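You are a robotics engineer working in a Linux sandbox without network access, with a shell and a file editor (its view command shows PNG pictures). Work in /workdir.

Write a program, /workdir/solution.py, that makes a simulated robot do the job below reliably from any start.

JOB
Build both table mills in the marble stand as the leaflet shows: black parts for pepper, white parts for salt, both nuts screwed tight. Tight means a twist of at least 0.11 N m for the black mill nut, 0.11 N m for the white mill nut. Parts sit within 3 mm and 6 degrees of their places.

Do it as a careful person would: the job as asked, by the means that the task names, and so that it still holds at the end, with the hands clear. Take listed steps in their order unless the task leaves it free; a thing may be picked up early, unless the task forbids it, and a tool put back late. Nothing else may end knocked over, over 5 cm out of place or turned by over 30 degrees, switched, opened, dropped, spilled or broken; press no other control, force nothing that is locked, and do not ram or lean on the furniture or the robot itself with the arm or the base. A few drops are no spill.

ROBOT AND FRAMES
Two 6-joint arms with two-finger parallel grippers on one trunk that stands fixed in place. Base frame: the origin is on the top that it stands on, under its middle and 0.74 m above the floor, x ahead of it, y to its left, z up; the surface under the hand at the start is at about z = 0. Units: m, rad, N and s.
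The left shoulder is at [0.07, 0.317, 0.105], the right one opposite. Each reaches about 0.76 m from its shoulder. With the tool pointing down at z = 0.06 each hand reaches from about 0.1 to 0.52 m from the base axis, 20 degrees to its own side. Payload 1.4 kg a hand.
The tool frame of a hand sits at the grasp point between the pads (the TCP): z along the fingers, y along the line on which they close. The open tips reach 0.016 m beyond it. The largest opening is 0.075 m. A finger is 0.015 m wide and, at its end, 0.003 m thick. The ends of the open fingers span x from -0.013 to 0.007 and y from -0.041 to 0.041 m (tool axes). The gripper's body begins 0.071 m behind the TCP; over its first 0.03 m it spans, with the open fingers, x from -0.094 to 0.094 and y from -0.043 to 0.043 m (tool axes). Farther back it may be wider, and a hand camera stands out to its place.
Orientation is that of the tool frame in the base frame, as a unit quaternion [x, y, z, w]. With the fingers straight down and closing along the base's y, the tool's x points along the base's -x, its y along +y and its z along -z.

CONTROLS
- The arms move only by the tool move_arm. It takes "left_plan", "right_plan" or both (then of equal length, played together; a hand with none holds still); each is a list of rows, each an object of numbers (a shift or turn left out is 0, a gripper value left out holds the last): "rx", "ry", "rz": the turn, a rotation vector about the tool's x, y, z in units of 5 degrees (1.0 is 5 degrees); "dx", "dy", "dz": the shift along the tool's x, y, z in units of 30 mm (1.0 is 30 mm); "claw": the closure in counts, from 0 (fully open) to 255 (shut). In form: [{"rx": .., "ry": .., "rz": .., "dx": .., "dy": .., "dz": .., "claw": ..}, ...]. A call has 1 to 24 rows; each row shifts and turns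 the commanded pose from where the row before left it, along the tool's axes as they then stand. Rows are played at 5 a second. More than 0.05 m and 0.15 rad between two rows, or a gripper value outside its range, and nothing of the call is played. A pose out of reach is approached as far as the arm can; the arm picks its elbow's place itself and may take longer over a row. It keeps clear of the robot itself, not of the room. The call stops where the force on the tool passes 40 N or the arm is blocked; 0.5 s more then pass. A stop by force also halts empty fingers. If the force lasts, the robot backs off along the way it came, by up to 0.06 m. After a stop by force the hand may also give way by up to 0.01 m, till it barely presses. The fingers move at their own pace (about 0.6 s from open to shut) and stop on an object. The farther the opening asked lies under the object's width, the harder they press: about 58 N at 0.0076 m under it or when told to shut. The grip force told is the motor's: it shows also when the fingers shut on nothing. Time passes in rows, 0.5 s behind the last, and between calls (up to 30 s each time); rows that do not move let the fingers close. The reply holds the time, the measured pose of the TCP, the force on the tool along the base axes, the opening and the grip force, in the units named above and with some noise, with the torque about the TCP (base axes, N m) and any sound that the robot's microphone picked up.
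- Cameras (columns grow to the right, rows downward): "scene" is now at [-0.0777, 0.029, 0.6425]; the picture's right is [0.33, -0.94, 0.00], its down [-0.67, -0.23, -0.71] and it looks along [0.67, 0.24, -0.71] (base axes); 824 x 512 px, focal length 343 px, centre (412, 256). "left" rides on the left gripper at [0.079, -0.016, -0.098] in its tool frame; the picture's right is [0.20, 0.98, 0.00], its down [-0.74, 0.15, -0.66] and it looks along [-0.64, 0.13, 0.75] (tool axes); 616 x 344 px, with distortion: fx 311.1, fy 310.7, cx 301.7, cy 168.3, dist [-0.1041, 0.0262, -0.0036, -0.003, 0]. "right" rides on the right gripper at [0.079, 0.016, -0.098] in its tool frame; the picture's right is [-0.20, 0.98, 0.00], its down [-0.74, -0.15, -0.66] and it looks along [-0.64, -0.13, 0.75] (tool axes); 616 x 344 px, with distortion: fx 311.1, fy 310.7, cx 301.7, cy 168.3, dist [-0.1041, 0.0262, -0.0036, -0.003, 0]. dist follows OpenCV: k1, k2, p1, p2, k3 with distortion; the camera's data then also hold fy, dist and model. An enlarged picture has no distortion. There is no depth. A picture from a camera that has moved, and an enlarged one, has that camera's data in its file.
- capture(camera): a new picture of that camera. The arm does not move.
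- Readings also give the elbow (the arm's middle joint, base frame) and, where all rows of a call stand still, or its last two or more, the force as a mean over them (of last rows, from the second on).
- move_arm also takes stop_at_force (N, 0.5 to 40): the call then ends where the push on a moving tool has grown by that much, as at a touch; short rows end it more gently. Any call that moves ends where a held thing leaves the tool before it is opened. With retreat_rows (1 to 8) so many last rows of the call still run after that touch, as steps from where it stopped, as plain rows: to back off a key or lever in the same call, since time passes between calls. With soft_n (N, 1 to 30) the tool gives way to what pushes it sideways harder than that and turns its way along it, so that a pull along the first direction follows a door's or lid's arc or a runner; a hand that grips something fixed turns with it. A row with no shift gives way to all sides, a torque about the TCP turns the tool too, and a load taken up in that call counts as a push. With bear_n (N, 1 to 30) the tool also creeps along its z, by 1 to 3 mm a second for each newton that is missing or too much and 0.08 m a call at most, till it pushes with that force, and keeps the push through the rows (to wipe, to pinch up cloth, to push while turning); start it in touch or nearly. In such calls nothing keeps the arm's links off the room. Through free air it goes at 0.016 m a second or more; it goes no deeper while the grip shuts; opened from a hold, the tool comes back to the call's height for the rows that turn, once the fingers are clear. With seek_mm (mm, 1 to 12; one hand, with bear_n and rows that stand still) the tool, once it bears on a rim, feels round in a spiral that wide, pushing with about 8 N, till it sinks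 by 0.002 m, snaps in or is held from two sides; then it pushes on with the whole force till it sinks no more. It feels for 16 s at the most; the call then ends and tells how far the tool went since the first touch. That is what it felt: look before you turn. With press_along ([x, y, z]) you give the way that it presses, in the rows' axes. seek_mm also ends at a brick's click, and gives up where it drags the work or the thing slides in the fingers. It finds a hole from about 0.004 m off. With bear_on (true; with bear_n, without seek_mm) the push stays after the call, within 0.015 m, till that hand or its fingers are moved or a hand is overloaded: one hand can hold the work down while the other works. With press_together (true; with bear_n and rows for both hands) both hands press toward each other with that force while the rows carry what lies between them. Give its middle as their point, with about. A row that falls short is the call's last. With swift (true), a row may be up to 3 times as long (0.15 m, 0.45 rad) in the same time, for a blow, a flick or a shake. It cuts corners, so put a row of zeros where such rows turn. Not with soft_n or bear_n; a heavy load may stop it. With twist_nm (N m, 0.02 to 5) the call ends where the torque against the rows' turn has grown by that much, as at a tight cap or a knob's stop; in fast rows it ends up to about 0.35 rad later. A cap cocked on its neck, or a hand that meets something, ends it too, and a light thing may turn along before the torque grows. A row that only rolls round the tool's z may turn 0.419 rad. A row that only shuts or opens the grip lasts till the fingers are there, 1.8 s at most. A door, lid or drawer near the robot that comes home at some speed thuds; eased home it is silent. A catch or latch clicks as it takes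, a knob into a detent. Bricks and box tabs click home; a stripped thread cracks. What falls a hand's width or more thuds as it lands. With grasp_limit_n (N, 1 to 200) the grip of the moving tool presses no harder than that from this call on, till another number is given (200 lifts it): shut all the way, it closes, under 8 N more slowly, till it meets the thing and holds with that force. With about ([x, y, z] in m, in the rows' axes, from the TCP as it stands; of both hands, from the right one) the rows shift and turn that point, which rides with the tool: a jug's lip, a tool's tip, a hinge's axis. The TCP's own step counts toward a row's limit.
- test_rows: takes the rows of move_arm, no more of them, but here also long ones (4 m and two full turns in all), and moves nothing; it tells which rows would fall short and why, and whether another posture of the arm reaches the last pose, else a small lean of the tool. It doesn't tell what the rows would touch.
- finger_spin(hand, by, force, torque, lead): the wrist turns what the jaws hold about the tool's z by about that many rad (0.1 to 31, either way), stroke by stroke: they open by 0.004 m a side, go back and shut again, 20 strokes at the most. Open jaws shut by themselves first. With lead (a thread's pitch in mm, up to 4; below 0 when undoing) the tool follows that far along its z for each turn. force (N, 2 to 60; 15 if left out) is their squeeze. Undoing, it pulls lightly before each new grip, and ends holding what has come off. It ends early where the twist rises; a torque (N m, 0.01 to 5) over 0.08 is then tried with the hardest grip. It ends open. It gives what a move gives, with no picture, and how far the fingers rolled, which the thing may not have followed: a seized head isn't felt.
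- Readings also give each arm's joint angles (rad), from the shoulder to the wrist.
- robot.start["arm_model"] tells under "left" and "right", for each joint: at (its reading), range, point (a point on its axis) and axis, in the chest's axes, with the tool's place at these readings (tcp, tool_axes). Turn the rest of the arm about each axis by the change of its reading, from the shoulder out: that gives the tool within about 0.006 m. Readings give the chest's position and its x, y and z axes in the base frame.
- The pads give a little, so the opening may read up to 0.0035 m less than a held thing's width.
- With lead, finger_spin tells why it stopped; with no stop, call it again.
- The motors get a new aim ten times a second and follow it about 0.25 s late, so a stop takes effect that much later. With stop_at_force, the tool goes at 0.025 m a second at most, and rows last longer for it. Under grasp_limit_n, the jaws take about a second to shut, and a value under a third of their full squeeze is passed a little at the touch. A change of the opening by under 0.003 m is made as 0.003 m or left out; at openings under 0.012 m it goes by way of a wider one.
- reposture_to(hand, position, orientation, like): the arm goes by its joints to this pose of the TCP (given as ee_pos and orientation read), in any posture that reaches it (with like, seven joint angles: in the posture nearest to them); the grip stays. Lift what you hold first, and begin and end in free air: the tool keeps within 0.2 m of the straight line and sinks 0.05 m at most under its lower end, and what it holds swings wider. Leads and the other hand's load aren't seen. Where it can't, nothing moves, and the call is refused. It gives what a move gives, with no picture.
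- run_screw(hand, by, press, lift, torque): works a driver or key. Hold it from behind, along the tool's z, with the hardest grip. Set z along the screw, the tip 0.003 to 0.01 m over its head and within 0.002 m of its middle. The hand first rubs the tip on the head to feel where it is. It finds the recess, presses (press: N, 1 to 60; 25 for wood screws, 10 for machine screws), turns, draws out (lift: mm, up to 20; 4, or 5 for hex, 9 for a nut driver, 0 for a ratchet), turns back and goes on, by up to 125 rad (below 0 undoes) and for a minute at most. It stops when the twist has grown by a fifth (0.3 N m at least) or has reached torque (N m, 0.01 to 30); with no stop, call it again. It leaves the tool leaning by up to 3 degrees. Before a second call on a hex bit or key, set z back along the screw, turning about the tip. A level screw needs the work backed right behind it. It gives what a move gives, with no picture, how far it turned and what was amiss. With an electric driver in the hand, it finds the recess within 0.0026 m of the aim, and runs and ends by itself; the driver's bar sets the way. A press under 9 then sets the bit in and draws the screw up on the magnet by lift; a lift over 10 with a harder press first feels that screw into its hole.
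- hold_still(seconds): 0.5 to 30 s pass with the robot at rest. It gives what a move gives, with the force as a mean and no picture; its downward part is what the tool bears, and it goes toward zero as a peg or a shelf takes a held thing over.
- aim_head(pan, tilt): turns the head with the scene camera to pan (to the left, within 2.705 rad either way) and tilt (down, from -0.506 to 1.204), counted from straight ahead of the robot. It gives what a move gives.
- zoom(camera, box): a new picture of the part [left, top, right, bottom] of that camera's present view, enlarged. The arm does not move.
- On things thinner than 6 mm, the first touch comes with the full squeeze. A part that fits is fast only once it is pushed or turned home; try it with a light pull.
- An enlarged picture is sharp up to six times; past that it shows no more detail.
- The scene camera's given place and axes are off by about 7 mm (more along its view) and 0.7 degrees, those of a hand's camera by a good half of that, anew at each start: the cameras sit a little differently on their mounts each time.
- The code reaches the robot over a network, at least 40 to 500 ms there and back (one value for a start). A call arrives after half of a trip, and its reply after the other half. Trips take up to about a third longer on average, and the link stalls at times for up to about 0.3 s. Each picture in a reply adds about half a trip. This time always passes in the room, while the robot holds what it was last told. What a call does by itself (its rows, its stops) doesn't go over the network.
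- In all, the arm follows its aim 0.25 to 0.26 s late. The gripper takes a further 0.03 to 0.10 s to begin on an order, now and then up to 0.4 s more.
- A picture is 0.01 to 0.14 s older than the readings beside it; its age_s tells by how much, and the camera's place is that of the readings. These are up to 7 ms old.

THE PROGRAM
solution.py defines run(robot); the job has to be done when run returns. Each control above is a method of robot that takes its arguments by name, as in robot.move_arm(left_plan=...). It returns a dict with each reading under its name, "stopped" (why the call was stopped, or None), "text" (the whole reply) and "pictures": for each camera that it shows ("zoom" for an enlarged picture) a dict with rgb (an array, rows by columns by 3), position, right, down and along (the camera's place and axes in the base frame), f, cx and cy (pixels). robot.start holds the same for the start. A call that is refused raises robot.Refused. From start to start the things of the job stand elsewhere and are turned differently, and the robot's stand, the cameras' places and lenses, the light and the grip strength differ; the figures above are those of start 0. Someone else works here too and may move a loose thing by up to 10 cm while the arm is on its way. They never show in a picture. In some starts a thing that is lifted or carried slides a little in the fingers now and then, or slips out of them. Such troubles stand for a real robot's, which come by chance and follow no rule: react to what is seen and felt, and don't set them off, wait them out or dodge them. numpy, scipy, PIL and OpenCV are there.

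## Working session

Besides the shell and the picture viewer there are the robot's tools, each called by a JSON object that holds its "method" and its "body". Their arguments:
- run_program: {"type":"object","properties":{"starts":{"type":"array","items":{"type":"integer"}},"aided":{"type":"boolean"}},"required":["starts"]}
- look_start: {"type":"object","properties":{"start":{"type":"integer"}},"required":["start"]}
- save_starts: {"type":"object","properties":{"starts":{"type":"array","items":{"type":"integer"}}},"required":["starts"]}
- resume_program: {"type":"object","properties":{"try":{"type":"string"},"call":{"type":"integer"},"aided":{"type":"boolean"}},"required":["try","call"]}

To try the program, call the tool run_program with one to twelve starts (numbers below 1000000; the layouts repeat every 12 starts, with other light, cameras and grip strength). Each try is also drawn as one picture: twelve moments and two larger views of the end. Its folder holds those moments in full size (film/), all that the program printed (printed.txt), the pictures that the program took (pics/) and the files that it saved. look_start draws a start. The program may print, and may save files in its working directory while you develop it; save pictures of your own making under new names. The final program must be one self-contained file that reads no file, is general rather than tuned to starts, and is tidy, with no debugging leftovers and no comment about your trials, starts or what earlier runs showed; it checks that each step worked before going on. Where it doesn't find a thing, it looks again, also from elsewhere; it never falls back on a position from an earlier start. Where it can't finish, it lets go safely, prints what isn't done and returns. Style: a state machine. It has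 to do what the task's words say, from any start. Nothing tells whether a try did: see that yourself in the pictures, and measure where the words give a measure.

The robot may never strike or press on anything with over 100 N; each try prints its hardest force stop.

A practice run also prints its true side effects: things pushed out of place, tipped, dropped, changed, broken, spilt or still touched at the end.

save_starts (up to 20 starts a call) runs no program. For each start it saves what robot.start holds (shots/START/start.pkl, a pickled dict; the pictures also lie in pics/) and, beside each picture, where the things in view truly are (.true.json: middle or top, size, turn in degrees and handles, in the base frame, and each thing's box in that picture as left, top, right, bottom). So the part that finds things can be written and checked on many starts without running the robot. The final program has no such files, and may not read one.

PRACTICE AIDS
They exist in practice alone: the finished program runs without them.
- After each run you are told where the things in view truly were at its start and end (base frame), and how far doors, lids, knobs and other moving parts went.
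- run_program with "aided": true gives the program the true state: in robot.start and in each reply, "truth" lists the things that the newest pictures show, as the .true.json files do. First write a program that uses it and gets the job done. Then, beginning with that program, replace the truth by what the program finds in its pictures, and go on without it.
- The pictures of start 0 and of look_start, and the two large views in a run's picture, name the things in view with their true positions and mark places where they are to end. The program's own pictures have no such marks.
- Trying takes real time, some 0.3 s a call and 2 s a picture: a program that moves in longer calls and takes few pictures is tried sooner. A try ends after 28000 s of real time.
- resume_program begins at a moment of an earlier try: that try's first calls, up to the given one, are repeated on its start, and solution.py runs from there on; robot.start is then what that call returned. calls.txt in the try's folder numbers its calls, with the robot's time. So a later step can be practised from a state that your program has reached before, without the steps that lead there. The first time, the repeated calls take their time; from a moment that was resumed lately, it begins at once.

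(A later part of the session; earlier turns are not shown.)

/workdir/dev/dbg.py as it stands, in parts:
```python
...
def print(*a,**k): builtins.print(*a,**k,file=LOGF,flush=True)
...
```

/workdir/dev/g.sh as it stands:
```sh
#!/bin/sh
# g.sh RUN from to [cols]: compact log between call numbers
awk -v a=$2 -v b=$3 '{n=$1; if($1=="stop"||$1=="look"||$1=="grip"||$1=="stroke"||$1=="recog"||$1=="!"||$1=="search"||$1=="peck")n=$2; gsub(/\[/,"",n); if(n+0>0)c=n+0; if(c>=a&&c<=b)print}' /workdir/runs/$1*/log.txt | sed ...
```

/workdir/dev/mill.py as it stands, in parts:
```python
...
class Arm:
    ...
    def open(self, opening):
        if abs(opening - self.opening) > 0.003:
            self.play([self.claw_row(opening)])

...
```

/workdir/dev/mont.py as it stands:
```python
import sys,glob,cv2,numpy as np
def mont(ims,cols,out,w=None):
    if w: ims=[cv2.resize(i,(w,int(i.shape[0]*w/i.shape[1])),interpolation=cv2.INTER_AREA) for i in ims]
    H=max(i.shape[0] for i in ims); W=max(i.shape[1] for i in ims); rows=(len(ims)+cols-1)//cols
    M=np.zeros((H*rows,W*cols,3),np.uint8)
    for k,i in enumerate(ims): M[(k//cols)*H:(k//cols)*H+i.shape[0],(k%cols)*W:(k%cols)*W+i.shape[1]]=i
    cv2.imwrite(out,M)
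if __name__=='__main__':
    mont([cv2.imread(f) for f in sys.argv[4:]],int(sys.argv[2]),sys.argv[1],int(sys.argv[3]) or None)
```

```bash
cd /workdir/dev; cat dbg.py; sh g.sh 027_start0 120 345 200
```

```text
"""dev hooks: prints states, fits and truth; saves overlays."""
import time, pickle, numpy as np, cv2, mill, traceback, os
from mill import *
np.set_printoptions(precision=1,suppress=True,linewidth=190)
import builtins
LOGF=open('log.txt','w')
def print(*a,**k): builtins.print(*a,**k,file=LOGF,flush=True)
mill.print=print
REF=[]; T={}; LINK=[None]; NC=[0]; PIC=[0]; OPT=dict(overlay=True,pkl=False,verbose=True)
NAME={'peppercorn jar':('jar','black'),'rock salt jar':('jar','white')}
def kc(o):
    n=o['name'].split()
    if o['name'] in NAME: return NAME[o['name']]
    if n[-1] in STEPS and 'thumb' not in n: return n[-1],'steel' if n[-1] in STEEL else n[0]
_call=Link.call
def call(self,control,**a):
    LINK[0]=self; NC[0]+=1
    if NC[0]>OPT.get('cap',1e9): raise RuntimeError('cap')
    r=_call(self,control,**a)
    if control in('zoom','capture'):
        T['last']=r.get('truth')
    elif control!='test_rows' and any(w in r.get('text','') for w in('reach','meet','thud','crack','click')):
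        print('   !',NC[0],[l for l in r['text'].split('\n') if any(w in l for w in('reach','meet','thud','crack','click'))])
    if control=='move_arm' and r.get('stopped') and OPT['verbose']:
        h='left' if 'left_plan' in a else 'right'
        print('      stop',NC[0],r['stopped'][11:].replace('(left hand)','')[:34],np.array(r[h+'_wrist_force']))
    return r
Link.call=call
def now(): return f"[{NC[0]} t{LINK[0].readings.get('time',0):.0f} cpu{time.process_time():.0f}]" if LINK[0] else '[]'
def draw(view,fits,txt):
    if not OPT['overlay']: return
    im=(255*(view.rgb[:,:,::-1]/255.)**(1/1.4)).astype(np.uint8).copy()
    for k,f in enumerate(fits):
        if f is None: continue
        for u in view.project(f.edges(f.pose)[0]):
            x,y=int(round(u[0])),int(round(u[1]))
            if 0<=x<im.shape[1]-1 and 0<=y<im.shape[0]-1: im[y:y+2,x:x+2]=[(0,255,0),(255,0,255),(0,255,255)][k%3]
    cv2.putText(im,f'{NC[0]} {txt}',(4,14),0,.5,(255,255,0)); os.makedirs('ov',exist_ok=True); cv2.imwrite(f'ov/{NC[0]:04d}_{PIC[0]}.jpg',im,[cv2.IMWRITE_JPEG_QUALITY,88]); PIC[0]+=1
    if OPT['pkl']: pickle.dump(dict(rgb=view.rgb.astype(np.uint8),eye=view.eye,axes=view.axes,f=view.f,centre=view.centre,truth=T.get('last'),poses=[f and (f.guess.p,f.guess.R,f.pose.p,f.pose.R) for f in fits],txt=txt),open(f'ov/{NC[0]:04d}_{PIC[0]-1}.pkl','wb'))
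def wrap_method(cls,name):
    def deco(f):
        old=getattr(cls,name)
        def new(self,*a,**k): return f(old,self,*a,**k)
        new.__name__=name; setattr(cls,name,new)
    return deco
for st in 'wake survey choose search pick deliver fit_in check regrip screw inspect recover give_up'.split():
    @wrap_method(Job,st)
    def _(old,self,st=st):
        if st not in('choose','fit_in','check'): print(now(),st.upper(),*( [(g:=self.grasp).arm.name,g.thing,g.thing.middle*1000,'lying' if g.thing.lying else '' if g.thing.upright else 'upside', 'lean',round(np.arcsin(-g.pose.R[2,0]),2),'side',round(np.arcsin(g.pose.R[2,1]),2),'open',round(g.opening,3)] if st=='pick' else []))
        r=old(self)
        if st in('survey','search'):
            w=self.world
            print('    stand',w.stand.p[:2]*1000,np.degrees(bearing(w.stand.R[:,0])).round(),'lack',less(w.wanted(),w.loose),'clutter',len(w.clutter),' '.join(f"{t.kind[:2]}{t.colour[0]}{t.score:.2f}{'' if t.upright else 'L' if t.lying else 'U'}" for t in w.loose))
        return r
def true_rel(g):
    L=T.get('last')
    if not L: return None
    jars=[o for o in L if kc(o)==('jar',g.mill.colour)]
    parts=[o for o in L if kc(o) and kc(o)[0]==g.kind]
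    if g.kind=='jar':
        st=[o for o in L if o['name']=='marble mill stand']
        if not st or not jars: return None
        S=Pose(at_height(st[0]['centre'],0),rot(UP*np.radians(st[0]['yaw'])))
        W=min((S.point(w*vec(1,s,1)) for w in WELLS for s in(1,-1)),key=lambda w:norm(w-g.mill.well))
        return np.r_[(np.array(jars[0]['centre'])-W-UP*.074)*1000,jars[0]['tilt']]
    if not jars or not parts: return None
    j=np.array(jars[0]['centre']); o=min(parts,key=lambda o:norm(np.array(o['centre'])-j-UP*.08))
    return np.r_[(np.array(o['centre'])-j+UP*(.074-g.part.height/2))*1000,o['tilt'],jars[0]['tilt']]
@wrap_method(Gauge,'find_mill')
def _(old,self,camera,expected):
    r=old(self,camera,expected)
    if r is None: print('      no mill in',camera.name,NC[0])
    return r
def log(self,camera,base,part):
    hand=self.__dict__.pop('hand',None)
    if base: draw(base.view,[base,part and (part if part.view is base.view else None)] if hand is None else [base,part,hand],f'{camera.name} {self.kind} {base.score:.2f} {part.score if part else 0:.2f}')
    self.txt=getattr(self,'txt','')
    if base and part:
        p=base.pose.inverse()*part.pose
        self.txt+=f' {camera.name[0]}{p.on_axis(self.part.height/2)*1000-UP*self.part.height*500}{base.score:.2f}/{part.score:.2f}'
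        if hand: self.txt+=f' h{hand.score:.2f}{(base.pose.local(part.guess.on_axis(self.part.height/2))-UP*self.part.height/2)*1000}'
    elif base: self.txt+=f' {camera.name[0]} nopart'
    t=true_rel(self)
    if t is not None: self.tr=t
Gauge.log=log
@wrap_method(Gauge,'read')
def _(old,self,resting=None):
    self.txt=''; self.tr=None; e=self.expected() if resting is None else None
    p=old(self,resting)
    if e: self.txt+=f' e{e.on_axis(self.part.height/2)*1000-UP*self.part.height*500}'
    if OPT['verbose']: print('     ',NC[0],'G',p.on_axis(self.part.height/2)*1000-UP*self.part.height*500,f'{np.degrees(angle_between(p.axis,UP)):.1f}','true',self.tr,self.txt)
    return p
@wrap_method(Picker,'recognise')
def _(old,self,arm,thing):
    try: return old(self,arm,thing)
    finally:
        F=self.fits
        draw(F[0][1].view,[F[0][1]],f'recog {F[0][0]} {F[0][1].score:.2f}')
        print('    recog',NC[0],' '.join(f"{k}{f.pose.axis[2]:+.1f}:{f.score:.2f}/{f.evidence:.2f}" for k,f in F[:4]),'pale',round(F[0][1].paleness(),2),'det',round(F[0][1].detail().mean(),2),'off',(F[0][1].pose.on_axis(F[0][1].shape.height/2)-thing.middle)*1000)
@wrap_method(Picker,'look')
def _(old,self,arm,shape,guess,*a,**k):
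    f=old(self,arm,shape,guess,*a,**k); draw(f.view,[f],f'look {f.score:.2f}')
    if OPT['verbose']: print('      look',NC[0],f'{f.score:.2f} d{f.detail().mean():.1f}',arm.pose.local(f.pose.p)*1000)
    return f
@wrap_method(Arm,'review_grip')
def _(old,self,*a):
    g=self.grip; f=old(self,*a)
    if f: draw(f.view,[f],f'grip {f.score:.2f}')
    if OPT['verbose'] and (not a or not f or norm(g.p-self.grip.p)>.0015): print('      grip',NC[0],g.p*1000,'->',self.grip.p*1000,self.grip.axis,'w',self.opening,f and round(f.score,2))
    return f
def relyaw():
    L=T.get('last') or []; N=[o for o in L if kc(o) and kc(o)[0]=='nut' and o['centre'][2]>.1]
    return [(o['name'][0],(o['yaw']-j['yaw'])%360,j['yaw']) for o in N for j in L if kc(j)==('jar',kc(o)[1])]
Fitter.report=lambda self,h,firm,stopped: print('    stroke',NC[0],round(h*1000,2),round(firm),stopped,round(getattr(self,'turned',0),2),self.arm.reading('wrist_force'),self.arm.reading('wrist_torque').tolist(),relyaw())
@wrap_method(Scout,'search')
def _(old,self):
    n=len(self.blind); t=time.process_time(); r=old(self); print('    search',NC[0],r,n,'->',len(self.blind),[str(t) for t in self.world.loose[-2:]],round(time.process_time()-t,1)); return r
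# ---- snapshots for resume
@wrap_method(Job,'choose')
def _(old,self):
    L=self.crew.link; r,L.robot=L.robot,None; rd=L.readings; L.readings={k:v for k,v in rd.items() if k not in('pictures','arm_model')}
    g,self.scout.last_glance=self.scout.last_glance,None
    os.makedirs('snap',exist_ok=True)
    if OPT.get('snap') and 'wake' not in self.__dict__: pickle.dump(self,open(f'snap/{NC[0]}.pkl','wb'))
    L.robot=r; L.readings=rd; self.scout.last_glance=g
    return old(self)
def resume(robot,run,n,state='choose'):
    import glob
    job=pickle.load(open(glob.glob(f'/workdir/runs/{run}*/snap/{n}.pkl')[0],'rb')); job.crew.link.robot=robot; NC[0]=n; LINK[0]=job.crew.link
    for t in job.world.loose: t.__dict__.setdefault('sightings',{})
    job.scout.unchanged=lambda: (job.scout.__dict__.pop('unchanged'),setattr(job.scout,'last_glance',job.scout.glance()),True)[2]
    job.wake=getattr(job,state); Job.run(job)
@wrap_method(Aim,'note')
def _(old,self,spot,play,passed):
    old(self,spot,play,passed); print('      peck',NC[0],'ok' if passed else 'MISS',spot[:2]*1000,'play',round(play*1000,2),'next',self.best(play)[:2]*1000)
@wrap_method(Picker,'shove')
def _(old,self,thing):
    print('    shove',thing.thing,thing.stroke*1000); return old(self,thing)
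@wrap_method(Arm,'reaches')
def _(old,self,poses):
    r=old(self,poses)
    if not r: REF.append(self.name[0])
    elif REF: print('    refused',NC[0],''.join(REF)); REF.clear()
    return r
@wrap_method(Fitter,'watch')
def _(old,self,gauge):
    old(self,gauge)
    if len(gauge.vantages)!=1: print('    watch',NC[0],[c.name for c in gauge.cameras],len(gauge.vantages))
@wrap_method(HandCamera,'with_bearings')
def _(old,self,*a):
    c=old(self,*a); print('    bearings',NC[0],self.name,np.degrees(rotvec_of(c.error.R))); return c

 grip 120 [35.2 -0.4 81.] -> [35.5 -0.2 81.] [-0.5 0. -0.9] w 0.0503 0.67
 122 G [-1.5 -0. 9.6] 0.8 true [-1.1 -0.4 8. 1.] r[-0.5 2.1 8.]0.90/0.62 s[-1.2 -0. 8.5]0.63/0.53 e[-0.6 -0.3 8.3]
 peck 122 ok [-0.8 -0.8] play 1.2 next [-0.2 -0.2]
 127 G [1.3 0.1 1.2] 0.6 true [1.9 -0.4 0. 0.] r[1.9 1.3 0.5]0.88/0.72 s[1.5 0.2 0.4]0.62/0.67
the jar of the pepper mill is in place
[131 t119 cpu27] PICK left white jar [336.8 74. 74.] lean 0.53 side 0.0 open 0.075
 recog 134 jar+1.0:0.78/0.86 jar+1.0:0.78/0.85 pale 1.78 det 0.53 off [0.9 3.6 -5.5]
 look 137 0.79 d0.5 [36.9 4.1 115.8]
 look 139 0.78 d0.6 [35.9 -0. 92.7]
 look 141 0.80 d0.6 [36.7 -0.5 81.]
 grip 144 [36.7 0. 81.] -> [36.6 0.1 80.6] [-0.5 0. -0.9] w 0.0503 0.7
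[144 t134 cpu28] DELIVER
 stop 145 row 9 : the held thing left the to [-0.2 -0.5 -1.]
deliver: the left arm stopped in row 9 (left hand): the held thing left the tool
[145 t137 cpu28] RECOVER
[147 t140 cpu28] SURVEY
 stand [371.2 290.6] -86.0 lack [] clutter 12 crs0.81 crs0.76 cob0.88 nuw0.80 nub0.84 cow0.87 riw0.94 rib0.91 sps0.77 sps0.76
check: the jar is not seen on the salt mill
[184 t164 cpu38] RECOVER
[185 t168 cpu38] SURVEY
 stand [371.4 290.5] -86.0 lack [('jar', 'white')] clutter 12 crs0.81 crs0.76 crs0.78 cob0.88 nuw0.80 nub0.84 cow0.87 riw0.94 rib0.91 sps0.81 sps0.74
[215 t176 cpu50] SEARCH
 bearings 217 left [-0.8 3.2 -0.2]
 search 228 True 897 -> 645 ['steel spring', 'white jar'] 12.2
 stand [371.4 290.5] -86.0 lack [] clutter 12 crs0.81 crs0.76 crs0.78 cob0.88 nuw0.80 nub0.84 cow0.87 riw0.94 rib0.91 sps0.81 sps0.74 jaw0.73L
[232 t220 cpu64] PICK left white jar [440.6 153.9 28.] lying lean 0.04 side 0.4 open 0.03
 shove white jar [55. -0. 0.]
 recog 235 jar+0.0:0.83/0.75 jar+0.0:0.83/0.75 jar+0.0:0.52/0.53 jar-0.0:0.44/0.48 pale 1.75 det 1.63 off [-1.8 5.8 -4.5]
[241 t236 cpu65] SURVEY
 stand [371.3 290.5] -86.0 lack [('jar', 'white')] clutter 12 crs0.81 crs0.78 crs0.80 cob0.88 nub0.84 cow0.87 nuw0.82 riw0.94 rib0.91 sps0.77 sps0.76
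[270 t241 cpu77] SEARCH
 bearings 274 left [-0.6 3.4 -0.7]
 search 284 True 896 -> 697 ['steel spring', 'white jar'] 10.4
 stand [371.3 290.5] -86.0 lack [] clutter 12 crs0.81 crs0.78 crs0.80 cob0.88 nub0.84 cow0.87 nuw0.82 riw0.94 rib0.91 sps0.77 sps0.76 jaw0.75L
[289 t286 cpu89] PICK left white jar [443.1 153.3 28.] lying lean -0.43 side 0.38 open 0.03
 shove white jar [51.7 18.8 0.]
 recog 292 jar-0.0:0.57/0.54 jar-0.0:0.58/0.44 jar-0.1:0.49/0.43 jar-0.0:0.46/0.36 pale 1.81 det 1.87 off [1.3 -5.7 4.7]
[292 t292 cpu90] SURVEY
 stand [371.4 290.5] -86.0 lack [('jar', 'white')] clutter 12 crs0.82 crs0.80 cob0.87 nub0.84 cow0.88 nuw0.82 riw0.94 rib0.91 sps0.77 sps0.72
[321 t298 cpu101] SEARCH
 bearings 324 left [-0.5 3. -0.6]
 search 336 True 896 -> 692 ['steel spring', 'white jar'] 13.1
 stand [371.4 290.5] -86.0 lack [] clutter 12 crs0.82 crs0.80 cob0.87 nub0.84 cow0.88 nuw0.82 riw0.94 rib0.91 sps0.77 sps0.72 jaw0.73L
[340 t343 cpu116] PICK left white jar [443.4 152.8 28.] lying lean 0.17 side 0.26 open 0.03
 shove white jar [55. -0. 0.]
 recog 343 jar-0.0:0.76/0.64 jar-0.0:0.74/0.62 jar-0.0:0.55/0.57 jar+0.0:0.45/0.48 pale 1.67 det 1.34 off [-3.9 4.6 -5.8]
pick: the white jar is not where it was seen
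[343 t348 cpu117] RECOVER
[344 t351 cpu117] SURVEY
 stand [371.4 290.5] -86.0 lack [('jar', 'white')] clutter 12 crs0.82 crs0.79 cob0.88 nub0.84 cow0.87 nuw0.82 riw0.94 rib0.91 sps0.77 sps0.76
```

```bash
cd /workdir; ls runs/027_start0 runs/027_start0/film; sed -n 140,150p runs/027_start0/calls.txt | cut -c1-300; ls runs/027_start0/pics | sed -n 1,5p; grep -i -n "side effect" -A5 runs/027_start0/*.txt | head
```

```text
runs/027_start0:
calls.txt
film
film.png
log.txt
ov
pics
printed.txt
snap
solution.py

runs/027_start0/film:
00_0s.png
01_33s.png
02_69s.png
03_124s.png
04_177s.png
05_255s.png
06_357s.png
07_499s.png
08_655s.png
09_812s.png
10_950s.png
11_1072s.png
140 130.3 s move_arm
141 130.4 s zoom
142 132.4 s move_arm
143 133.8 s move_arm
144 133.9 s zoom
145 137.0 s move_arm
146 138.2 s move_arm
147 140.2 s move_arm
148 143.4 s move_arm
149 143.6 s zoom
150 143.7 s zoom
000_left.json
000_left.png
000_right.json
000_right.png
000_scene.json
```

```bash
cd /workdir/dev; cat p2_vision.py
```

```text
# ---------------------------------------------------------------------------------- pictures

class View:
    """An undistorted picture with its camera."""

    BINS = 8
    CHANNELS = np.float32([[0.33, 0.34, 0.33], [0.7, 0.0, -0.7], [-0.4, 0.8, -0.4]])

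    def __init__(self, picture):
        self.rgb = np.asarray(picture["rgb"], np.float32)
        self.size = vec(self.rgb.shape[1], self.rgb.shape[0])
        self.eye = np.array(picture["position"], float)
        self.axes = np.array([picture[k] for k in ("right", "down", "along")], float)
        self.f = float(picture["f"])
        self.centre = vec(picture["cx"], picture["cy"]) - 0.5
        self._cache = {}

    def project(self, points):
        c = (np.asarray(points) - self.eye) @ self.axes.T
        return self.centre + self.f * c[..., :2] / np.maximum(c[..., 2:], 1e-3)

    def depth(self, points):
        return (np.asarray(points) - self.eye) @ self.axes[2]

    def ray(self, pixels):
        xy = (np.asarray(pixels) - self.centre) / self.f
        return xy @ self.axes[:2] + self.axes[2]

    def on_plane(self, pixels, z=0.0):
        ray = self.ray(pixels)
        return self.eye + ray * (z - self.eye[2]) / np.minimum(ray[..., 2:], -1e-3)

    def holds(self, pixels, border=3):
        return np.all((pixels > border) & (pixels < self.size - 1 - border), axis=-1)

    @staticmethod
    def sample(image, pixels):
        """The image's values at pixels of any array shape."""
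        flat = np.asarray(pixels, np.float32).reshape(-1, 2)
        grid = np.zeros((len(flat) // 1024 + 1, 1024, 2), np.float32)
        grid.reshape(-1, 2)[:len(flat)] = flat
        values = cv2.remap(image, grid, None, cv2.INTER_LINEAR, borderMode=cv2.BORDER_REPLICATE)
        return values.reshape((-1,) + image.shape[2:])[:len(flat)].reshape(pixels.shape[:-1] + image.shape[2:])

    def slopes(self, blur):
        """Slopes of brightness and colour along columns and rows, in units of the picture's grain."""
        if ("slopes", blur) not in self._cache:
            smooth = cv2.GaussianBlur(cv2.transform(self.rgb, self.CHANNELS), (0, 0), blur)
            gx, gy = (cv2.Sobel(smooth, cv2.CV_32F, *order, ksize=1, scale=0.5) for order in ((1, 0), (0, 1)))
            grain = np.percentile(np.abs(gx[::7, ::7]), 40, axis=(0, 1)) * 1.9
            scale = np.diag(1 / np.maximum(grain, 0.3 / blur))
            self._cache["slopes", blur] = cv2.transform(gx, scale), cv2.transform(gy, scale)
        return self._cache["slopes", blur]

    @staticmethod
    def edge_worth(across, along):
        """0 to 1: how surely slopes across and along a line mean an edge on that line."""
        strength = np.maximum(norm(across) - 0.8 * norm(along), 0.0)
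        return strength ** 2 / (strength ** 2 + 9.0)

    def edge_maps(self):
        """For each direction of the normal, a half-size map of the edges' worth."""
        if "maps" not in self._cache:
            gx, gy = (g[::2, ::2].copy() for g in self.slopes(1.6))
            angles = np.float32(np.arange(self.BINS) * np.pi / self.BINS)
            worth = [self.edge_worth(gx * c + gy * s, gy * c - gx * s).astype(np.float32)
                     for c, s in zip(np.cos(angles), np.sin(angles))]
            self._cache["maps"] = [cv2.GaussianBlur(w, (0, 0), 0.7) for w in worth]
        return self._cache["maps"]

    def detail(self):
        """A map, from 0 to 3, of fine detail; seen from near, the wood has none."""
        if "detail" not in self._cache:
            fine, coarse = (cv2.GaussianBlur(self.rgb.mean(axis=2), (0, 0), blur) for blur in (0.9, 2.0))
            self._cache["detail"] = np.clip(np.abs(fine - coarse) / (np.percentile(np.abs(fine - coarse), 60) + 1e-3) - 3, 0, 3)
        return self._cache["detail"]

    def edge_profiles(self, pixels, normals, offsets, blur):
        """The worth of an edge at each offset along each normal."""
        tangents = normals[:, ::-1] * (-1, 1)
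        spots = (pixels[:, None, None] + normals[:, None, None] * offsets[None, :, None, None]
                 + tangents[:, None, None] * vec(-2.5, 0.0, 2.5)[None, None, :, None])
        gx, gy = (self.sample(g, spots).mean(axis=2) for g in self.slopes(blur))
        nx, ny = normals[:, :1, None], normals[:, 1:, None]
        across, along = gx * nx + gy * ny, gy * nx - gx * ny
        return self.edge_worth(across, along), norm(across)


# ---------------------------------------------------------------------------------- shapes

def circle(x, y, z, radius):
    return [(x + radius * np.cos(t), y + radius * np.sin(t), z) for t in np.linspace(0, 2 * np.pi, 41)]


class Turned:
    """A solid of revolution about its z. Its outlines are lists of (radius, height) in mm.

    `walls` give a silhouette, `rims` show as circles; each ends with a weight, below 0 where no edge should be. `section` is a
    list of polygons of the solid, for what it hides. `drums` (radius, bottom, top) enclose it.
    The band `face` (bottom, top, radius) shows its colour.
    """

    CELL = 0.25 * MM

    def __init__(self, section, walls, rims, drums=None, face=None, reversible=False):
        self.section, self.walls, self.rims, self.reversible = section, walls, rims, reversible
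        self.radius, self.height = np.vstack(section).max(axis=0) * MM
        self.drums = drums or [(self.radius / MM, 0, self.height / MM)]
        self.face = vec(*face) * MM if face else vec(0.3 * self.height, 0.97 * self.height, 0.85 * self.radius)
        self.hulls = np.array([circle(0, 0, z0, r)[::2] + circle(0, 0, z1, r)[::2] for r, z0, z1 in self.drums]) * MM
        self.corners = self.hulls.reshape(-1, 3)
        solid = np.zeros((int(self.height / self.CELL) + 4, int(self.radius / self.CELL) + 4), np.uint8)
        for polygon in section:
            cv2.fillPoly(solid, [np.round(np.array(polygon) * MM / self.CELL + (0, 1)).astype(np.int32)], 1)
        self.solid = cv2.erode(solid, np.ones((5, 5), np.uint8)) > 0

    def topped(self, other, lift):
        """This solid with another one on its axis, `lift` higher."""
        dz = lift / MM
        return Turned(self.section + [[(r, z + dz) for r, z in polygon] for polygon in other.section],
                      self.walls + [(r0, z0 + dz, r1, z1 + dz, w) for r0, z0, r1, z1, w in other.walls],
                      self.rims + [(r, z + dz, w) for r, z, w in other.rims],
                      self.drums + [(r, z0 + dz, z1 + dz) for r, z0, z1 in other.drums])

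    def gap(self, pose, points):
        """How far the points lie outside."""
        local = pose.local(points)
        r, z0, z1 = np.transpose(self.drums) * MM
        out, z = norm(local[..., None, :2]) - r, local[..., 2:]
        over = np.maximum(z0 - z, z - z1)
        return (np.hypot(np.maximum(out, 0), np.maximum(over, 0)) + np.minimum(np.maximum(out, over), 0)).min(axis=-1)

    def hides(self, pose, points, eye):
        """Which of the points this solid hides from the eye."""
        start = pose.local(points)
        ray = unit(pose.local(eye) - start)
        flat = np.maximum(norm(ray[:, :2]), 1e-3)
        nearest = -np.sum(start[:, :2] * ray[:, :2], axis=1) / flat ** 2
        inside = np.sqrt(np.maximum(self.radius ** 2 - norm(start[:, :2] + ray[:, :2] * nearest[:, None]) ** 2, 0)) / flat
        ends = np.sort((vec(0, self.height) - start[:, 2:]) / (ray[:, 2:] + 1e-9), axis=1)
        enters = np.maximum(np.maximum(nearest - inside, ends[:, 0]), 0)
        leaves = np.minimum(np.minimum(nearest + inside, ends[:, 1]), norm(pose.local(eye) - start))
        steps = np.linspace(enters, np.maximum(leaves, enters), 64, axis=1)
        x, y, z = (start[:, k, None] + ray[:, k, None] * steps for k in range(3))
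        column = np.minimum(np.sqrt(x * x + y * y) / self.CELL, self.solid.shape[1] - 1)
        row = np.clip(z / self.CELL + 1.5, 0, self.solid.shape[0] - 1)
        return self.solid[row.astype(int), column.astype(int)].any(axis=1)

    def edges(self, pose, eye, spacing):
        """Points on the edges that the eye sees, with their directions and weights."""
        seen_from = pose.local(eye)
        distance, facing = np.hypot(*seen_from[:2]) + 1e-9, bearing(seen_from)
        lines = []
        for r, z, weight in self.rims:
            t = np.linspace(0, 2 * np.pi, max(12, int(2 * np.pi * r * MM / spacing)), endpoint=False)
            c, s = np.cos(t), np.sin(t)
            lines.append((np.c_[r * c, r * s, z + 0 * t] * MM, np.c_[-s, c, 0 * t], weight))
        for r0, z0, r1, z1, weight in self.walls:
            cosine = (r0 * MM + (r1 - r0) / (z1 - z0) * (seen_from[2] - z0 * MM)) / distance
            if abs(cosine) < 1:
                count = max(2, int(abs(z1 - z0) * MM / spacing))
                t = (np.arange(count)[:, None] + 0.5) / count
                for side in (-1, 1):
                    out = level(facing + side * np.arccos(cosine))
                    a, b = (out * r0 + UP * z0) * MM, (out * r1 + UP * z1) * MM
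                    lines.append((a + (b - a) * t, unit(b - a) + 0 * t, weight))
        return visible_edges(self, pose, eye, lines)


def drum(radius, height):
    return Turned([[(0, 0), (radius, 0), (radius, height), (0, height)]], [], [])


def visible_edges(shape, pose, eye, lines):
    points = pose.point(np.vstack([line[0] for line in lines]))
    tangents = np.vstack([line[1] for line in lines]) @ pose.R.T
    weights = np.concatenate([np.full(len(line[0]), line[2]) for line in lines])
    shown = ~shape.hides(pose, points, eye)
    return points[shown], tangents[shown], weights[shown]


class Block:
    """A convex solid, given by its corners, with `lines` (corners, weight) that show as edges; all in mm."""

    def __init__(self, corners, lines=()):
        self.corners = np.array(corners, float) * MM
        self.hulls = self.corners[None]
        self.lines = [(np.array(line, float) * MM, weight) for line, weight in lines]
        self.planes = np.unique(ConvexHull(self.corners).equations.round(6), axis=0)
        self.radius, self.height = norm(self.corners[:, :2]).max(), self.corners[:, 2].max()

    @staticmethod
    def slab(length, width, height, lines=()):
        ring = [(x * length / 2, y * width / 2) for x, y in ((-1, -1), (1, -1), (1, 1), (-1, 1), (-1, -1))]
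        top, foot = ([(x, y, z) for x, y in ring] for z in (height, 0))
        return Block(top + foot, [(top, 1.0), (foot, 0.3), *lines])

    def gap(self, pose, points):
        """How far the points lie outside, at the least."""
        return (pose.local(points) @ self.planes[:, :3].T + self.planes[:, 3]).max(axis=-1)

    def hides(self, pose, points, eye):
        start = pose.local(points)
        outside = start @ self.planes[:, :3].T + self.planes[:, 3] + 0.2 * MM
        closing = (pose.local(eye) - start) @ self.planes[:, :3].T
        crossing = -outside / np.where(np.abs(closing) < 1e-12, 1e-12, closing)
        enters = np.where(closing < 0, crossing, 0.0).max(axis=1)
        leaves = np.where(closing >= 0, crossing, 1.0).min(axis=1)
        return enters < leaves

    def edges(self, pose, eye, spacing):
        lines = []
        for corners, weight in self.lines:
            for a, b in zip(corners, corners[1:]):
                count = max(1, int(norm(b - a) / spacing))
                t = (np.arange(count)[:, None] + 0.5) / count
                lines.append((a + (b - a) * t, unit(b - a) + 0 * t, weight))
        return visible_edges(self, pose, eye, lines)


class Balls:
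    """A solid made of balls."""

    AROUND = unit(np.array([way for way in itertools.product((-1.0, 0.0, 1.0), repeat=3) if any(way)]))

    def __init__(self, centres, radii):
        self.centres, self.radii = centres, radii
        self.hulls = centres[:, None] + radii[:, None, None] * self.AROUND
        self.corners = self.hulls.reshape(-1, 3)

    def gap(self, pose, points):
        return (cdist(pose.local(points), self.centres) - self.radii).min(axis=1)

    @staticmethod
    def cover(centres, radii, points, eye):
        ray, toward = eye - points, centres - points[:, None]
        share = np.clip(np.sum(toward * ray[:, None], axis=-1) / np.sum(ray * ray, axis=-1)[:, None], 0, 1)
        return (norm(toward - share[..., None] * ray[:, None]) < radii).any(axis=1)

    def hides(self, pose, points, eye):
        return self.cover(self.centres, self.radii, pose.local(points), pose.local(eye))


class Group:
    """Several (shape, pose) pairs as one rigid shape, for fitting; it counts as having the first one's size."""

    def __init__(self, members):
        self.members, self.radius, self.height = members, members[0][0].radius, members[0][0].height
        self.corners = np.vstack([pose.point(shape.corners) for shape, pose in members])

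    def edges(self, pose, eye, spacing):
        members, found = [(shape, pose * place) for shape, place in self.members], []
        for shape, place in members:
            edges = shape.edges(place, eye, spacing)
            for other, where in members:
                if where is not place and other.height > 0.02:
                    shown = ~other.hides(where, edges[0], eye)
                    edges = [values[shown] for values in edges]
            found.append(edges)
        return [np.concatenate(values) for values in zip(*found)]


def fingertips(opening):
    """The outlines of both fingertips as the hand's own camera sees them, in the tool's frame."""
    back = [(6, 2.9, 15.5), (6.6, 3.8, 9.6), (7.2, 4.5, 2.6), (8, 5.1, -5.4), (8, 8.4, -17.4)]
    pad = [(5.4, 0.15, 15), (-4.5, 0.15, 15), (-13.3, 0.15, 4.6), (-26, 0.15, -11.4)]
    lines = [([(x, side * (opening / MM / 2 + y), z) for x, y, z in line], 1.0)
             for side in (-1, 1) for line in (back, pad)]
    return Block(PALM.corners / MM, lines)


def finger(side):
    """One finger as two blocks, in the tool's frame but with its pad on y = 0; the first has its outlines."""
    end = [(-36, -18, 7), (-13.3, 4.6, 4.5), (-5.3, 15.8, 3), (5.8, 15.8, 3), (7.2, 2.6, 4.5), (8.2, -18, 8.5)]
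    root = [(8.5, -18, 9), (-38, -18, 7), (9, -45, 30), (-95, -50, 20), (9, -70, 30), (-95, -70, 20)]
    faces = [[[(x, side * thickness * outer, z) for x, z, thickness in piece] for outer in (0, 1)] for piece in (end, root)]
    return [Block(faces[0][0] + faces[0][1], [(face, 1.0) for face in faces[0]]), Block(faces[1][0] + faces[1][1])]


FINGERS = {side: finger(side) for side in (-1, 1)}
PALM = Block(list(itertools.product((-95, 12), (-45, 45), (-85, -60))))


def finger_pair(near, opening):
    """The outlines of both fingers' ends, in the tool's frame, as they look from the side `near`."""
    lines = [(line / MM + (0, side * opening / MM / 2, 0), weight) for side in (near, -near) for line, weight in FINGERS[side][0].lines]
    return Block(np.vstack([line for line, _ in lines[:2]]), lines[:3])


# The inner ends of the plates that the arms stand on, in the base frame.
PLATES = Block([(x, y, z) for x in (24, 96) for y in (-300, 300) for z in (0, 2)],
               [([(x, side * y, 2) for x, y in ((24, 265), (24, 205), (29, 200), (91, 200), (96, 205), (96, 250))], 1.0)
                for side in (-1, 1)]
               + [(circle(x, y, 2, 3)[::5], 1.0) for x in (40, 80) for y in (-250, -210, 210, 250)])
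# The stand's wells lie along its x; its labels lie toward -y.
WELLS = [vec(x, 0.008, 0.012) for x in (-0.055, 0.055)]
LABELS = [vec(x, -0.037, 0.026) for x in (-0.055, 0.055)]
STAND = Block.slab(210, 100, 26, [(circle(x, 8, 26, 29.3), 1.5) for x in (-55, 55)])
PEGS = [vec(x, 0.0, 0.009) for x in (-0.081, -0.027, 0.027, 0.081)]
BOARD = Block.slab(210, 44, 9)
PEG = Block.slab(5, 5, 11)
SHAPES = {
    "jar": Turned(
        [[(0, 0), (25, 0), (28, 4), (25.7, 88), (25.5, 90), (20.8, 90), (20.8, 100), (19.8, 102), (17.7, 102),
          (17.5, 96), (3, 96), (3, 146.5), (1.8, 148), (0, 148)]],
        [(27.6, 6, 25.4, 84, 0.3), (20.8, 91, 20.7, 100, 1), (3, 97, 3, 139, 1), (2.75, 140, 2.75, 146.3, 2)],
        [(25.5, 90, 1), (25.6, 87.8, 0.4), (19.8, 102, 0.7), (17.7, 102, 0.7), (20.8, 90, 0.3), (17.5, 96, 0.3),
         (27, 1, 0.3), (1.9, 148, 1)],
        [(28, 0, 90), (21, 90, 102), (3, 102, 148)], (90, 102, 19.5)),
    "spring": Turned(
        [[(4.8, 0), (6.3, 0), (6.3, 16), (4.8, 16)]],
        [(6.2, 1, 6.2, 15, 1)],
        [(6.15, 0.5, 1), (6.15, 15.5, 1), (4.72, 15.8, 0.7), (4.72, 0.2, 0.7)], reversible=True),
    "ring": Turned(
        [[(13, 0), (16.3, 0), (17, 23), (16.3, 24), (13, 24)]],
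        [(16.75, 1, 16.9, 23, 1)],
        [(16.6, 0.4, 1), (16.9, 23.4, 1), (13, 24, 1), (13, 0, 1)], reversible=True),
    "cone": Turned(
        [[(3.6, 0), (8.2, 0), (11.7, 10), (11.7, 19), (9, 20), (3.6, 20)]],
        [(8.65, 0.5, 11.8, 10, 1), (11.8, 10, 11.8, 18.5, 1)],
        [(8.35, 0, 1), (11.8, 10, 0.3), (11.75, 19, 0.7), (3.65, 20, 1.5), (3.65, 0, 1.5)]),
    "crown": Turned(
        [[(22, 0), (25.7, 0), (27, 48), (25.6, 50), (3.7, 50), (3.7, 44), (22, 44)]],
        [(25.7, 1, 27, 47, 1)],
        [(25.5, 0.3, 0.5), (25.7, 50, 1), (26.9, 48, 0.3), (3.7, 50, 3), (22, 0, 0.5)], face=(46, 50, 18)),
    "nut": Turned(
        [[(0, 12), (3.2, 12), (3.2, 0), (12.3, 0), (13, 1), (13, 14.5), (11, 17), (0, 17)]],
        [(13.05, 1, 13.05, 14.5, 1)],
        [(12.6, 0.4, 1), (13.05, 14.5, 0.3), (11.05, 17, 1), (3.2, 0, 1.5)]),
}
# Seen from the side, any coil of a spring might pass for its end: the end has no edges below it.
SPRING_END = Turned(SHAPES["spring"].section, [(6.2, 0.3, 6.2, 15, 1)],
                    [(6.15, 0.1, 1), (6.15, 1.5, 1), (6.15, 15.5, 1), (4.72, 15.8, 0.7), (6.15, -1.7, -0.4), (6.15, -3.3, -0.4)])
SEATS = {"jar": 0.0, "spring": 0.096, "ring": 0.096, "cone": 0.112, "crown": 0.090, "nut": 0.140}


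# ---------------------------------------------------------------------------------- fitting

class Fit:
    """Lays a shape's edges onto those of a picture, starting from a guessed pose.

    `spread` (m) and `tilt` (rad) tell how far off the guess may be: each is one size, one for each
    base axis, or an ellipsoid. `screens` are (shape, pose) pairs that may stand in front. `span`
    limits the edges that count to these heights of the shape. It tilts about its middle, or about
    the height `pivot`.
    """

    def __init__(self, view, shape, guess, spread, tilt=0.05, screens=(), span=None, pivot=None):
        self.view, self.shape, self.guess, self.span = view, shape, guess, span
        outline = shape.edges(guess, view.eye, shape.radius / 3)[0]
        outline = np.vstack([outline, guess.point(shape.corners[::3] * (1.05, 1.05, 1.0))])
        self.screens = [(solid, place) for solid, place in screens if solid.hides(place, outline, view.eye).any()]
        height = np.mean(span) if span else max(shape.height, 0) / 2
        self.pivot_height = height if pivot is None else pivot
        self.pivot, middle = guess.on_axis(self.pivot_height), guess.on_axis(height)
        self.pose, self.score, self.share, self.whole_weight = guess, 0.0, 0.0, 1.0
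        self.scale = view.f / max(view.depth(middle), 0.02)
        self.spacing = np.clip(shape.radius * self.scale / 14, 2, 6) / self.scale
        spread, tilt = (size if np.ndim(size) == 2 else np.eye(3) * size for size in (spread, tilt))
        self.prior = np.linalg.inv(block_diag(spread @ spread, tilt @ tilt))
        sight = unit(middle - view.eye)
        self.deeper = sight / np.sqrt(sight @ self.prior[:3, :3] @ sight)
        to_pixels = self.scale * (view.axes[:2] - np.outer((view.project(middle) - view.centre) / view.f, view.axes[2]))
        self.scatter = to_pixels @ spread @ spread @ to_pixels.T

    def edges(self, pose):
        points, tangents, weights = self.shape.edges(pose, self.view.eye, self.spacing)
        keep = np.ones(len(points), bool)
        if self.span:
            heights = pose.local(points)[:, 2]
            keep &= (heights >= self.span[0]) & (heights <= self.span[1])
        self.whole_weight = weights[keep].clip(0).sum()
        for shape, place in self.screens:
            keep &= ~shape.hides(place, points, self.view.eye)
        return points[keep], tangents[keep], weights[keep]

    def in_picture(self, points, tangents):
        pixels = self.view.project(points)
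        run = unit(self.view.project(points + tangents * 1e-4) - pixels)
        return pixels, run[:, ::-1] * (1, -1)

    def starts(self, guess, count):
        """The likeliest shifts of a guess across the line of sight."""
        points, tangents, weights = self.edges(guess)
        reach = int(np.clip(1.25 * np.sqrt(self.scatter.diagonal().max()), 2, 130))
        pixels, normals = self.in_picture(points, tangents)
        bins = np.round(bearing(normals) / np.pi * View.BINS).astype(int) % View.BINS
        maps = [np.pad(m, 2 * reach + 1, constant_values=0.12) for m in self.view.edge_maps()]
        total = np.zeros((2 * reach + 1,) * 2, np.float32)
        near = self.view.holds(pixels, -2 * reach + 2)
        for (x, y), k, weight in zip(np.round(pixels[near] / 2).astype(int) + reach + 1, bins[near], weights[near]):
            total += np.float32(weight) * maps[k][y:y + 2 * reach + 1, x:x + 2 * reach + 1]
        shifts = 2.0 * np.stack(np.meshgrid(*[np.arange(-reach, reach + 1)] * 2), axis=-1)
        total = total / max(weights[near].clip(0).sum(), 1e-6) - 0.006 * np.sum(shifts @ np.linalg.inv(self.scatter) * shifts, axis=-1)
        rows, columns = np.nonzero(total == ndimage.maximum_filter(total, 5))
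        best = np.argsort(-total[rows, columns])[:count]
        return [guess.shifted(shifts[rows[i], columns[i]] @ self.view.axes[:2] / self.scale) for i in best]

    def error(self, pose):
        return np.r_[pose.on_axis(self.pivot_height) - self.pivot, rotvec_of(pose.R @ self.guess.R.T)]

    def refine(self, pose, slacks=(5, 4, 3, 2.2, 1.6, 1.2, 1.0, 1.0)):
        """Draws the edges, round by round, to the picture's edges within a shrinking slack (px)."""
        for round_number, slack in enumerate(slacks):
            if round_number % 3 == 0:
                points, tangents, weights = self.edges(pose)
                local, runs = pose.local(points), tangents @ pose.R
            points = pose.point(local)
            pixels, normals = self.in_picture(points, runs @ pose.R.T)
            offsets = np.linspace(-2.5, 2.5, 21) * slack
            worth, strength = self.view.edge_profiles(pixels, normals, offsets, 1.6 if slack > 2 else 1.1)
            crest = (strength / (ndimage.maximum_filter1d(strength, int(8 / slack) * 2 + 1, axis=1) + 1e-6)) ** 6
            belief = worth * crest * np.exp(-0.5 * (offsets / slack) ** 2)
            mass = belief.sum(axis=1) + 1e-9
            misses = belief @ offsets / mass
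            trust = belief.max(axis=1)
            trust = weights.clip(0) * self.view.holds(pixels) * trust / (trust + 0.15) / (6 * (slack ** 2 + 0.5))
            pivot = pose.on_axis(self.pivot_height)
            pull = (self.view.f * normals @ self.view.axes[:2]
                    - np.sum(normals * (pixels - self.view.centre), axis=1)[:, None] * self.view.axes[2])
            pull /= self.view.depth(points)[:, None]
            J = np.c_[pull, np.cross(points - pivot, pull)]
            step = np.linalg.solve(J.T @ (J * trust[:, None]) + self.prior,
                                   1.3 * J.T @ (trust * misses) - self.prior @ self.error(pose))
            pose = pose.turned(step[3:], pivot).shifted(step[:3])
        return pose

    def rate(self, pose):
        """The share of the edges that the picture bears out, and the share that is in view."""
        points, tangents, weights = self.edges(pose)
        pixels, normals = self.in_picture(points, tangents)
        shown = self.view.holds(pixels)
        weight = weights[shown].clip(0).sum()
        if np.sum(weights[shown] > 0) < 8:
            return 0.0, 0.0
        worth, strength = self.view.edge_profiles(pixels, normals, np.arange(-4.0, 5.0), 1.1)
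        worth = worth[:, 3:6].max(axis=1) * (strength[:, 3:6].max(axis=1) / (strength.max(axis=1) + 1e-6)) ** 2
        return max(worth[shown] @ weights[shown] / weight, 0.0), weight / self.whole_weight

    @property
    def evidence(self):
        """The score, raised for a shape that explains much: for choosing among shapes."""
        return self.score * min(1.0, 0.4 + self.share) + 0.06 * np.log(self.score * self.share * self.whole_weight * self.spacing / 0.1 + 1e-3)

    def detail(self):
        """The picture's fine detail, pixel by pixel, inside the shape's outline."""
        inside = np.zeros(self.view.rgb.shape[:2], np.uint8)
        outline = cv2.convexHull(np.round(self.view.project(self.pose.point(self.shape.corners))).astype(np.int32))
        cv2.polylines(cv2.fillConvexPoly(inside, outline, 1), [outline], True, 1, 5)
        return np.r_[self.view.detail()[inside > 0], 0.0]

    def skin(self):
        """Points of the shape's upper part that the picture shows."""
        low, high, radius = self.shape.face
        points = self.pose.point([p for z in np.linspace(low, high, 5) for p in circle(0, 0, z, radius)[::2]])
        for shape, place in self.screens:
            points = points[~shape.hides(place, points, self.view.eye)]
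        return points if len(points) else self.pose.p[None]

    def paleness(self):
        """How bright the shape is in blue, against what lies around it."""
        around = self.pose.on_axis(self.shape.height / 4) + circle(0, 0, 0, self.shape.radius + 0.025)
        own, other = (self.view.sample(self.view.rgb, self.view.project(points))[:, 2] for points in (self.skin(), around))
        return np.percentile(own, 70) / (np.percentile(other, 60) + 1)

    def run(self, tries=3):
        """Searches and refines; with no tries, only refines the guess."""
        points = self.edges(self.guess)[0]
        if len(points) < 8:
            return self
        growth = np.ptp(self.view.project(points + self.deeper) - self.view.project(points), axis=0).max()
        guesses = [self.guess.shifted(k * self.deeper) for k in ((0, -1.3, 1.3) if growth > 8 else (0,))]
        best = -np.inf
        for start in [start for guess in guesses for start in self.starts(guess, tries)] or [self.guess]:
            pose = self.refine(start)
            score, share = self.rate(pose)
            error = self.error(pose)
            merit = score * share ** 0.3 - 0.004 * error @ self.prior @ error
            if merit > best:
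                best, self.pose, self.score, self.share = merit, pose, score, share
        return self



def rough_fit(view, shape, guess, screens, height=0.0):
    """Fits a large shape, around this height of it, for a camera that errs most in where it points."""
    middle = guess.on_axis(height)
    sight, fits = middle - view.eye, []
    spread = lopsided(sight, 0.008, 0.006 + 0.04 * norm(sight))
    for roll in (0.0, -0.045, 0.045):
        if not any(fit.score > 0.7 for fit in fits):
            fits.append(Fit(view, shape, guess.turned(unit(sight) * roll, middle), spread, 0.05, screens, pivot=height).run(4))
    return max(fits, key=lambda fit: fit.score)
```

```bash
cd /workdir; python - <<'E'
from PIL import Image
im=Image.open('runs/027_start0/film/04_177s.png'); print(im.size)
E
ls runs/027_start0/pics | grep -E "^(2[2-4][0-9])" | head -40; ls runs/027_start0/ov | sed -n 20,60p
```

```text
(640, 400)
220_zoom.json
220_zoom.png
222_zoom.json
222_zoom.png
223_zoom.json
223_zoom.png
224_zoom.json
224_zoom.png
225_zoom.json
225_zoom.png
226_zoom.json
226_zoom.png
227_zoom.json
227_zoom.png
228_zoom.json
228_zoom.png
229_zoom.json
229_zoom.png
230_zoom.json
230_zoom.png
231_zoom.json
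231_zoom.png
232_zoom.json
232_zoom.png
233_zoom.json
233_zoom.png
234_zoom.json
234_zoom.png
235_zoom.json
235_zoom.png
237_zoom.json
237_zoom.png
238_zoom.json
238_zoom.png
239_zoom.json
239_zoom.png
240_zoom.json
240_zoom.png
241_zoom.json
241_zoom.png
0101_9.pkl
0104_10.jpg
0104_10.pkl
0107_11.jpg
0107_11.pkl
0110_12.jpg
0110_12.pkl
0112_13.jpg
0112_13.pkl
0113_14.jpg
0113_14.pkl
0114_15.jpg
0114_15.pkl
0116_16.jpg
0116_16.pkl
0117_17.jpg
0117_17.pkl
0118_18.jpg
0118_18.pkl
0120_19.jpg
0120_19.pkl
0121_20.jpg
0121_20.pkl
0122_21.jpg
0122_21.pkl
0126_22.jpg
0126_22.pkl
0127_23.jpg
0127_23.pkl
0134_24.jpg
0134_24.pkl
0137_25.jpg
0137_25.pkl
0139_26.jpg
0139_26.pkl
0141_27.jpg
0141_27.pkl
0144_28.jpg
0144_28.pkl
0179_29.jpg
0179_29.pkl
```

View /workdir/runs/027_start0/film/04_177s.png

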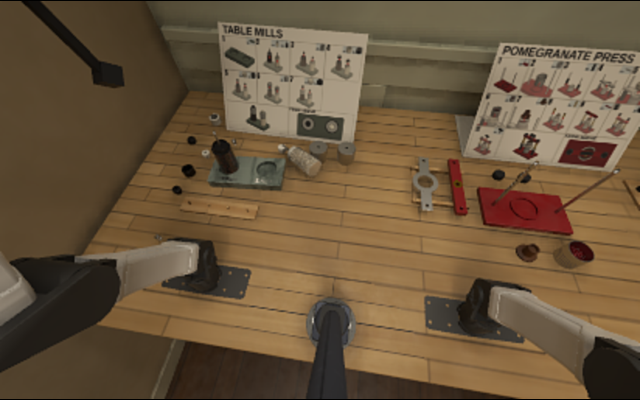

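```bash
cd /workdir/dev; cat pics.py ovs.py; ls ../runs/027_start0/ov | grep jpg | tail -20; python pics.py 027_start0 2 700 220 235; grep -n "jar" ../runs/027_start0/printed.txt | head
```

```text
"""pics.py RUN cols width calls... : raw pictures by call number"""
import sys,glob,cv2,os,json,numpy as np
from mont import mont
def picfiles(run):
    R=glob.glob(f'/workdir/runs/{run}*')[0]
    F=[f for f in sorted(glob.glob(R+'/pics/*.png'),key=lambda f:int(os.path.basename(f).split('_')[0])) if not os.path.basename(f).startswith('000')]
    L=[int(l.split()[0]) for l in open(R+'/calls.txt') if l[0].isdigit() and l.split()[3] in('zoom','capture')]
    return dict(zip(L[::-1],F[::-1]))
if __name__=='__main__':
    P=picfiles(sys.argv[1]); ims=[]
    for a in sys.argv[4:]:
        lo,hi=(a.split('-')*2)[:2]
        for n in range(int(lo),int(hi)+1):
            if n in P:
                im=(255*(cv2.imread(P[n])/255.)**(1/1.3)).astype(np.uint8); cv2.putText(im,str(n),(4,18),0,.7,(255,255,0),2); ims.append(cv2.resize(im,(824,512)) if im.shape[1]==824 else cv2.copyMakeBorder(cv2.resize(im,(824,460)),0,52,0,0,0))
    mont(ims,int(sys.argv[2]),'/tmp/a.png',int(sys.argv[3]) or None)
import sys,glob,cv2,os
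from mont import mont
run,cols,w=sys.argv[1],int(sys.argv[2]),int(sys.argv[3]); sel=[]
F=sorted(glob.glob(f'/workdir/runs/{run}*/ov/*.jpg'),key=lambda f:int(f.split('_')[-1][:-4]))
for a in sys.argv[4:]:
    lo,hi=(a.split('-')*2)[:2]
    sel+=[f for f in F if int(lo)<=int(os.path.basename(f)[:4])<=int(hi)]
mont([cv2.imread(f) for f in sel],cols,'/tmp/a.png',w or None)
0121_20.jpg
0122_21.jpg
0126_22.jpg
0127_23.jpg
0134_24.jpg
0137_25.jpg
0139_26.jpg
0141_27.jpg
0144_28.jpg
0179_29.jpg
0182_30.jpg
0183_31.jpg
0184_32.jpg
0235_33.jpg
0292_34.jpg
0343_35.jpg
0766_36.jpg
0831_37.jpg
0880_38.jpg
0928_39.jpg
```

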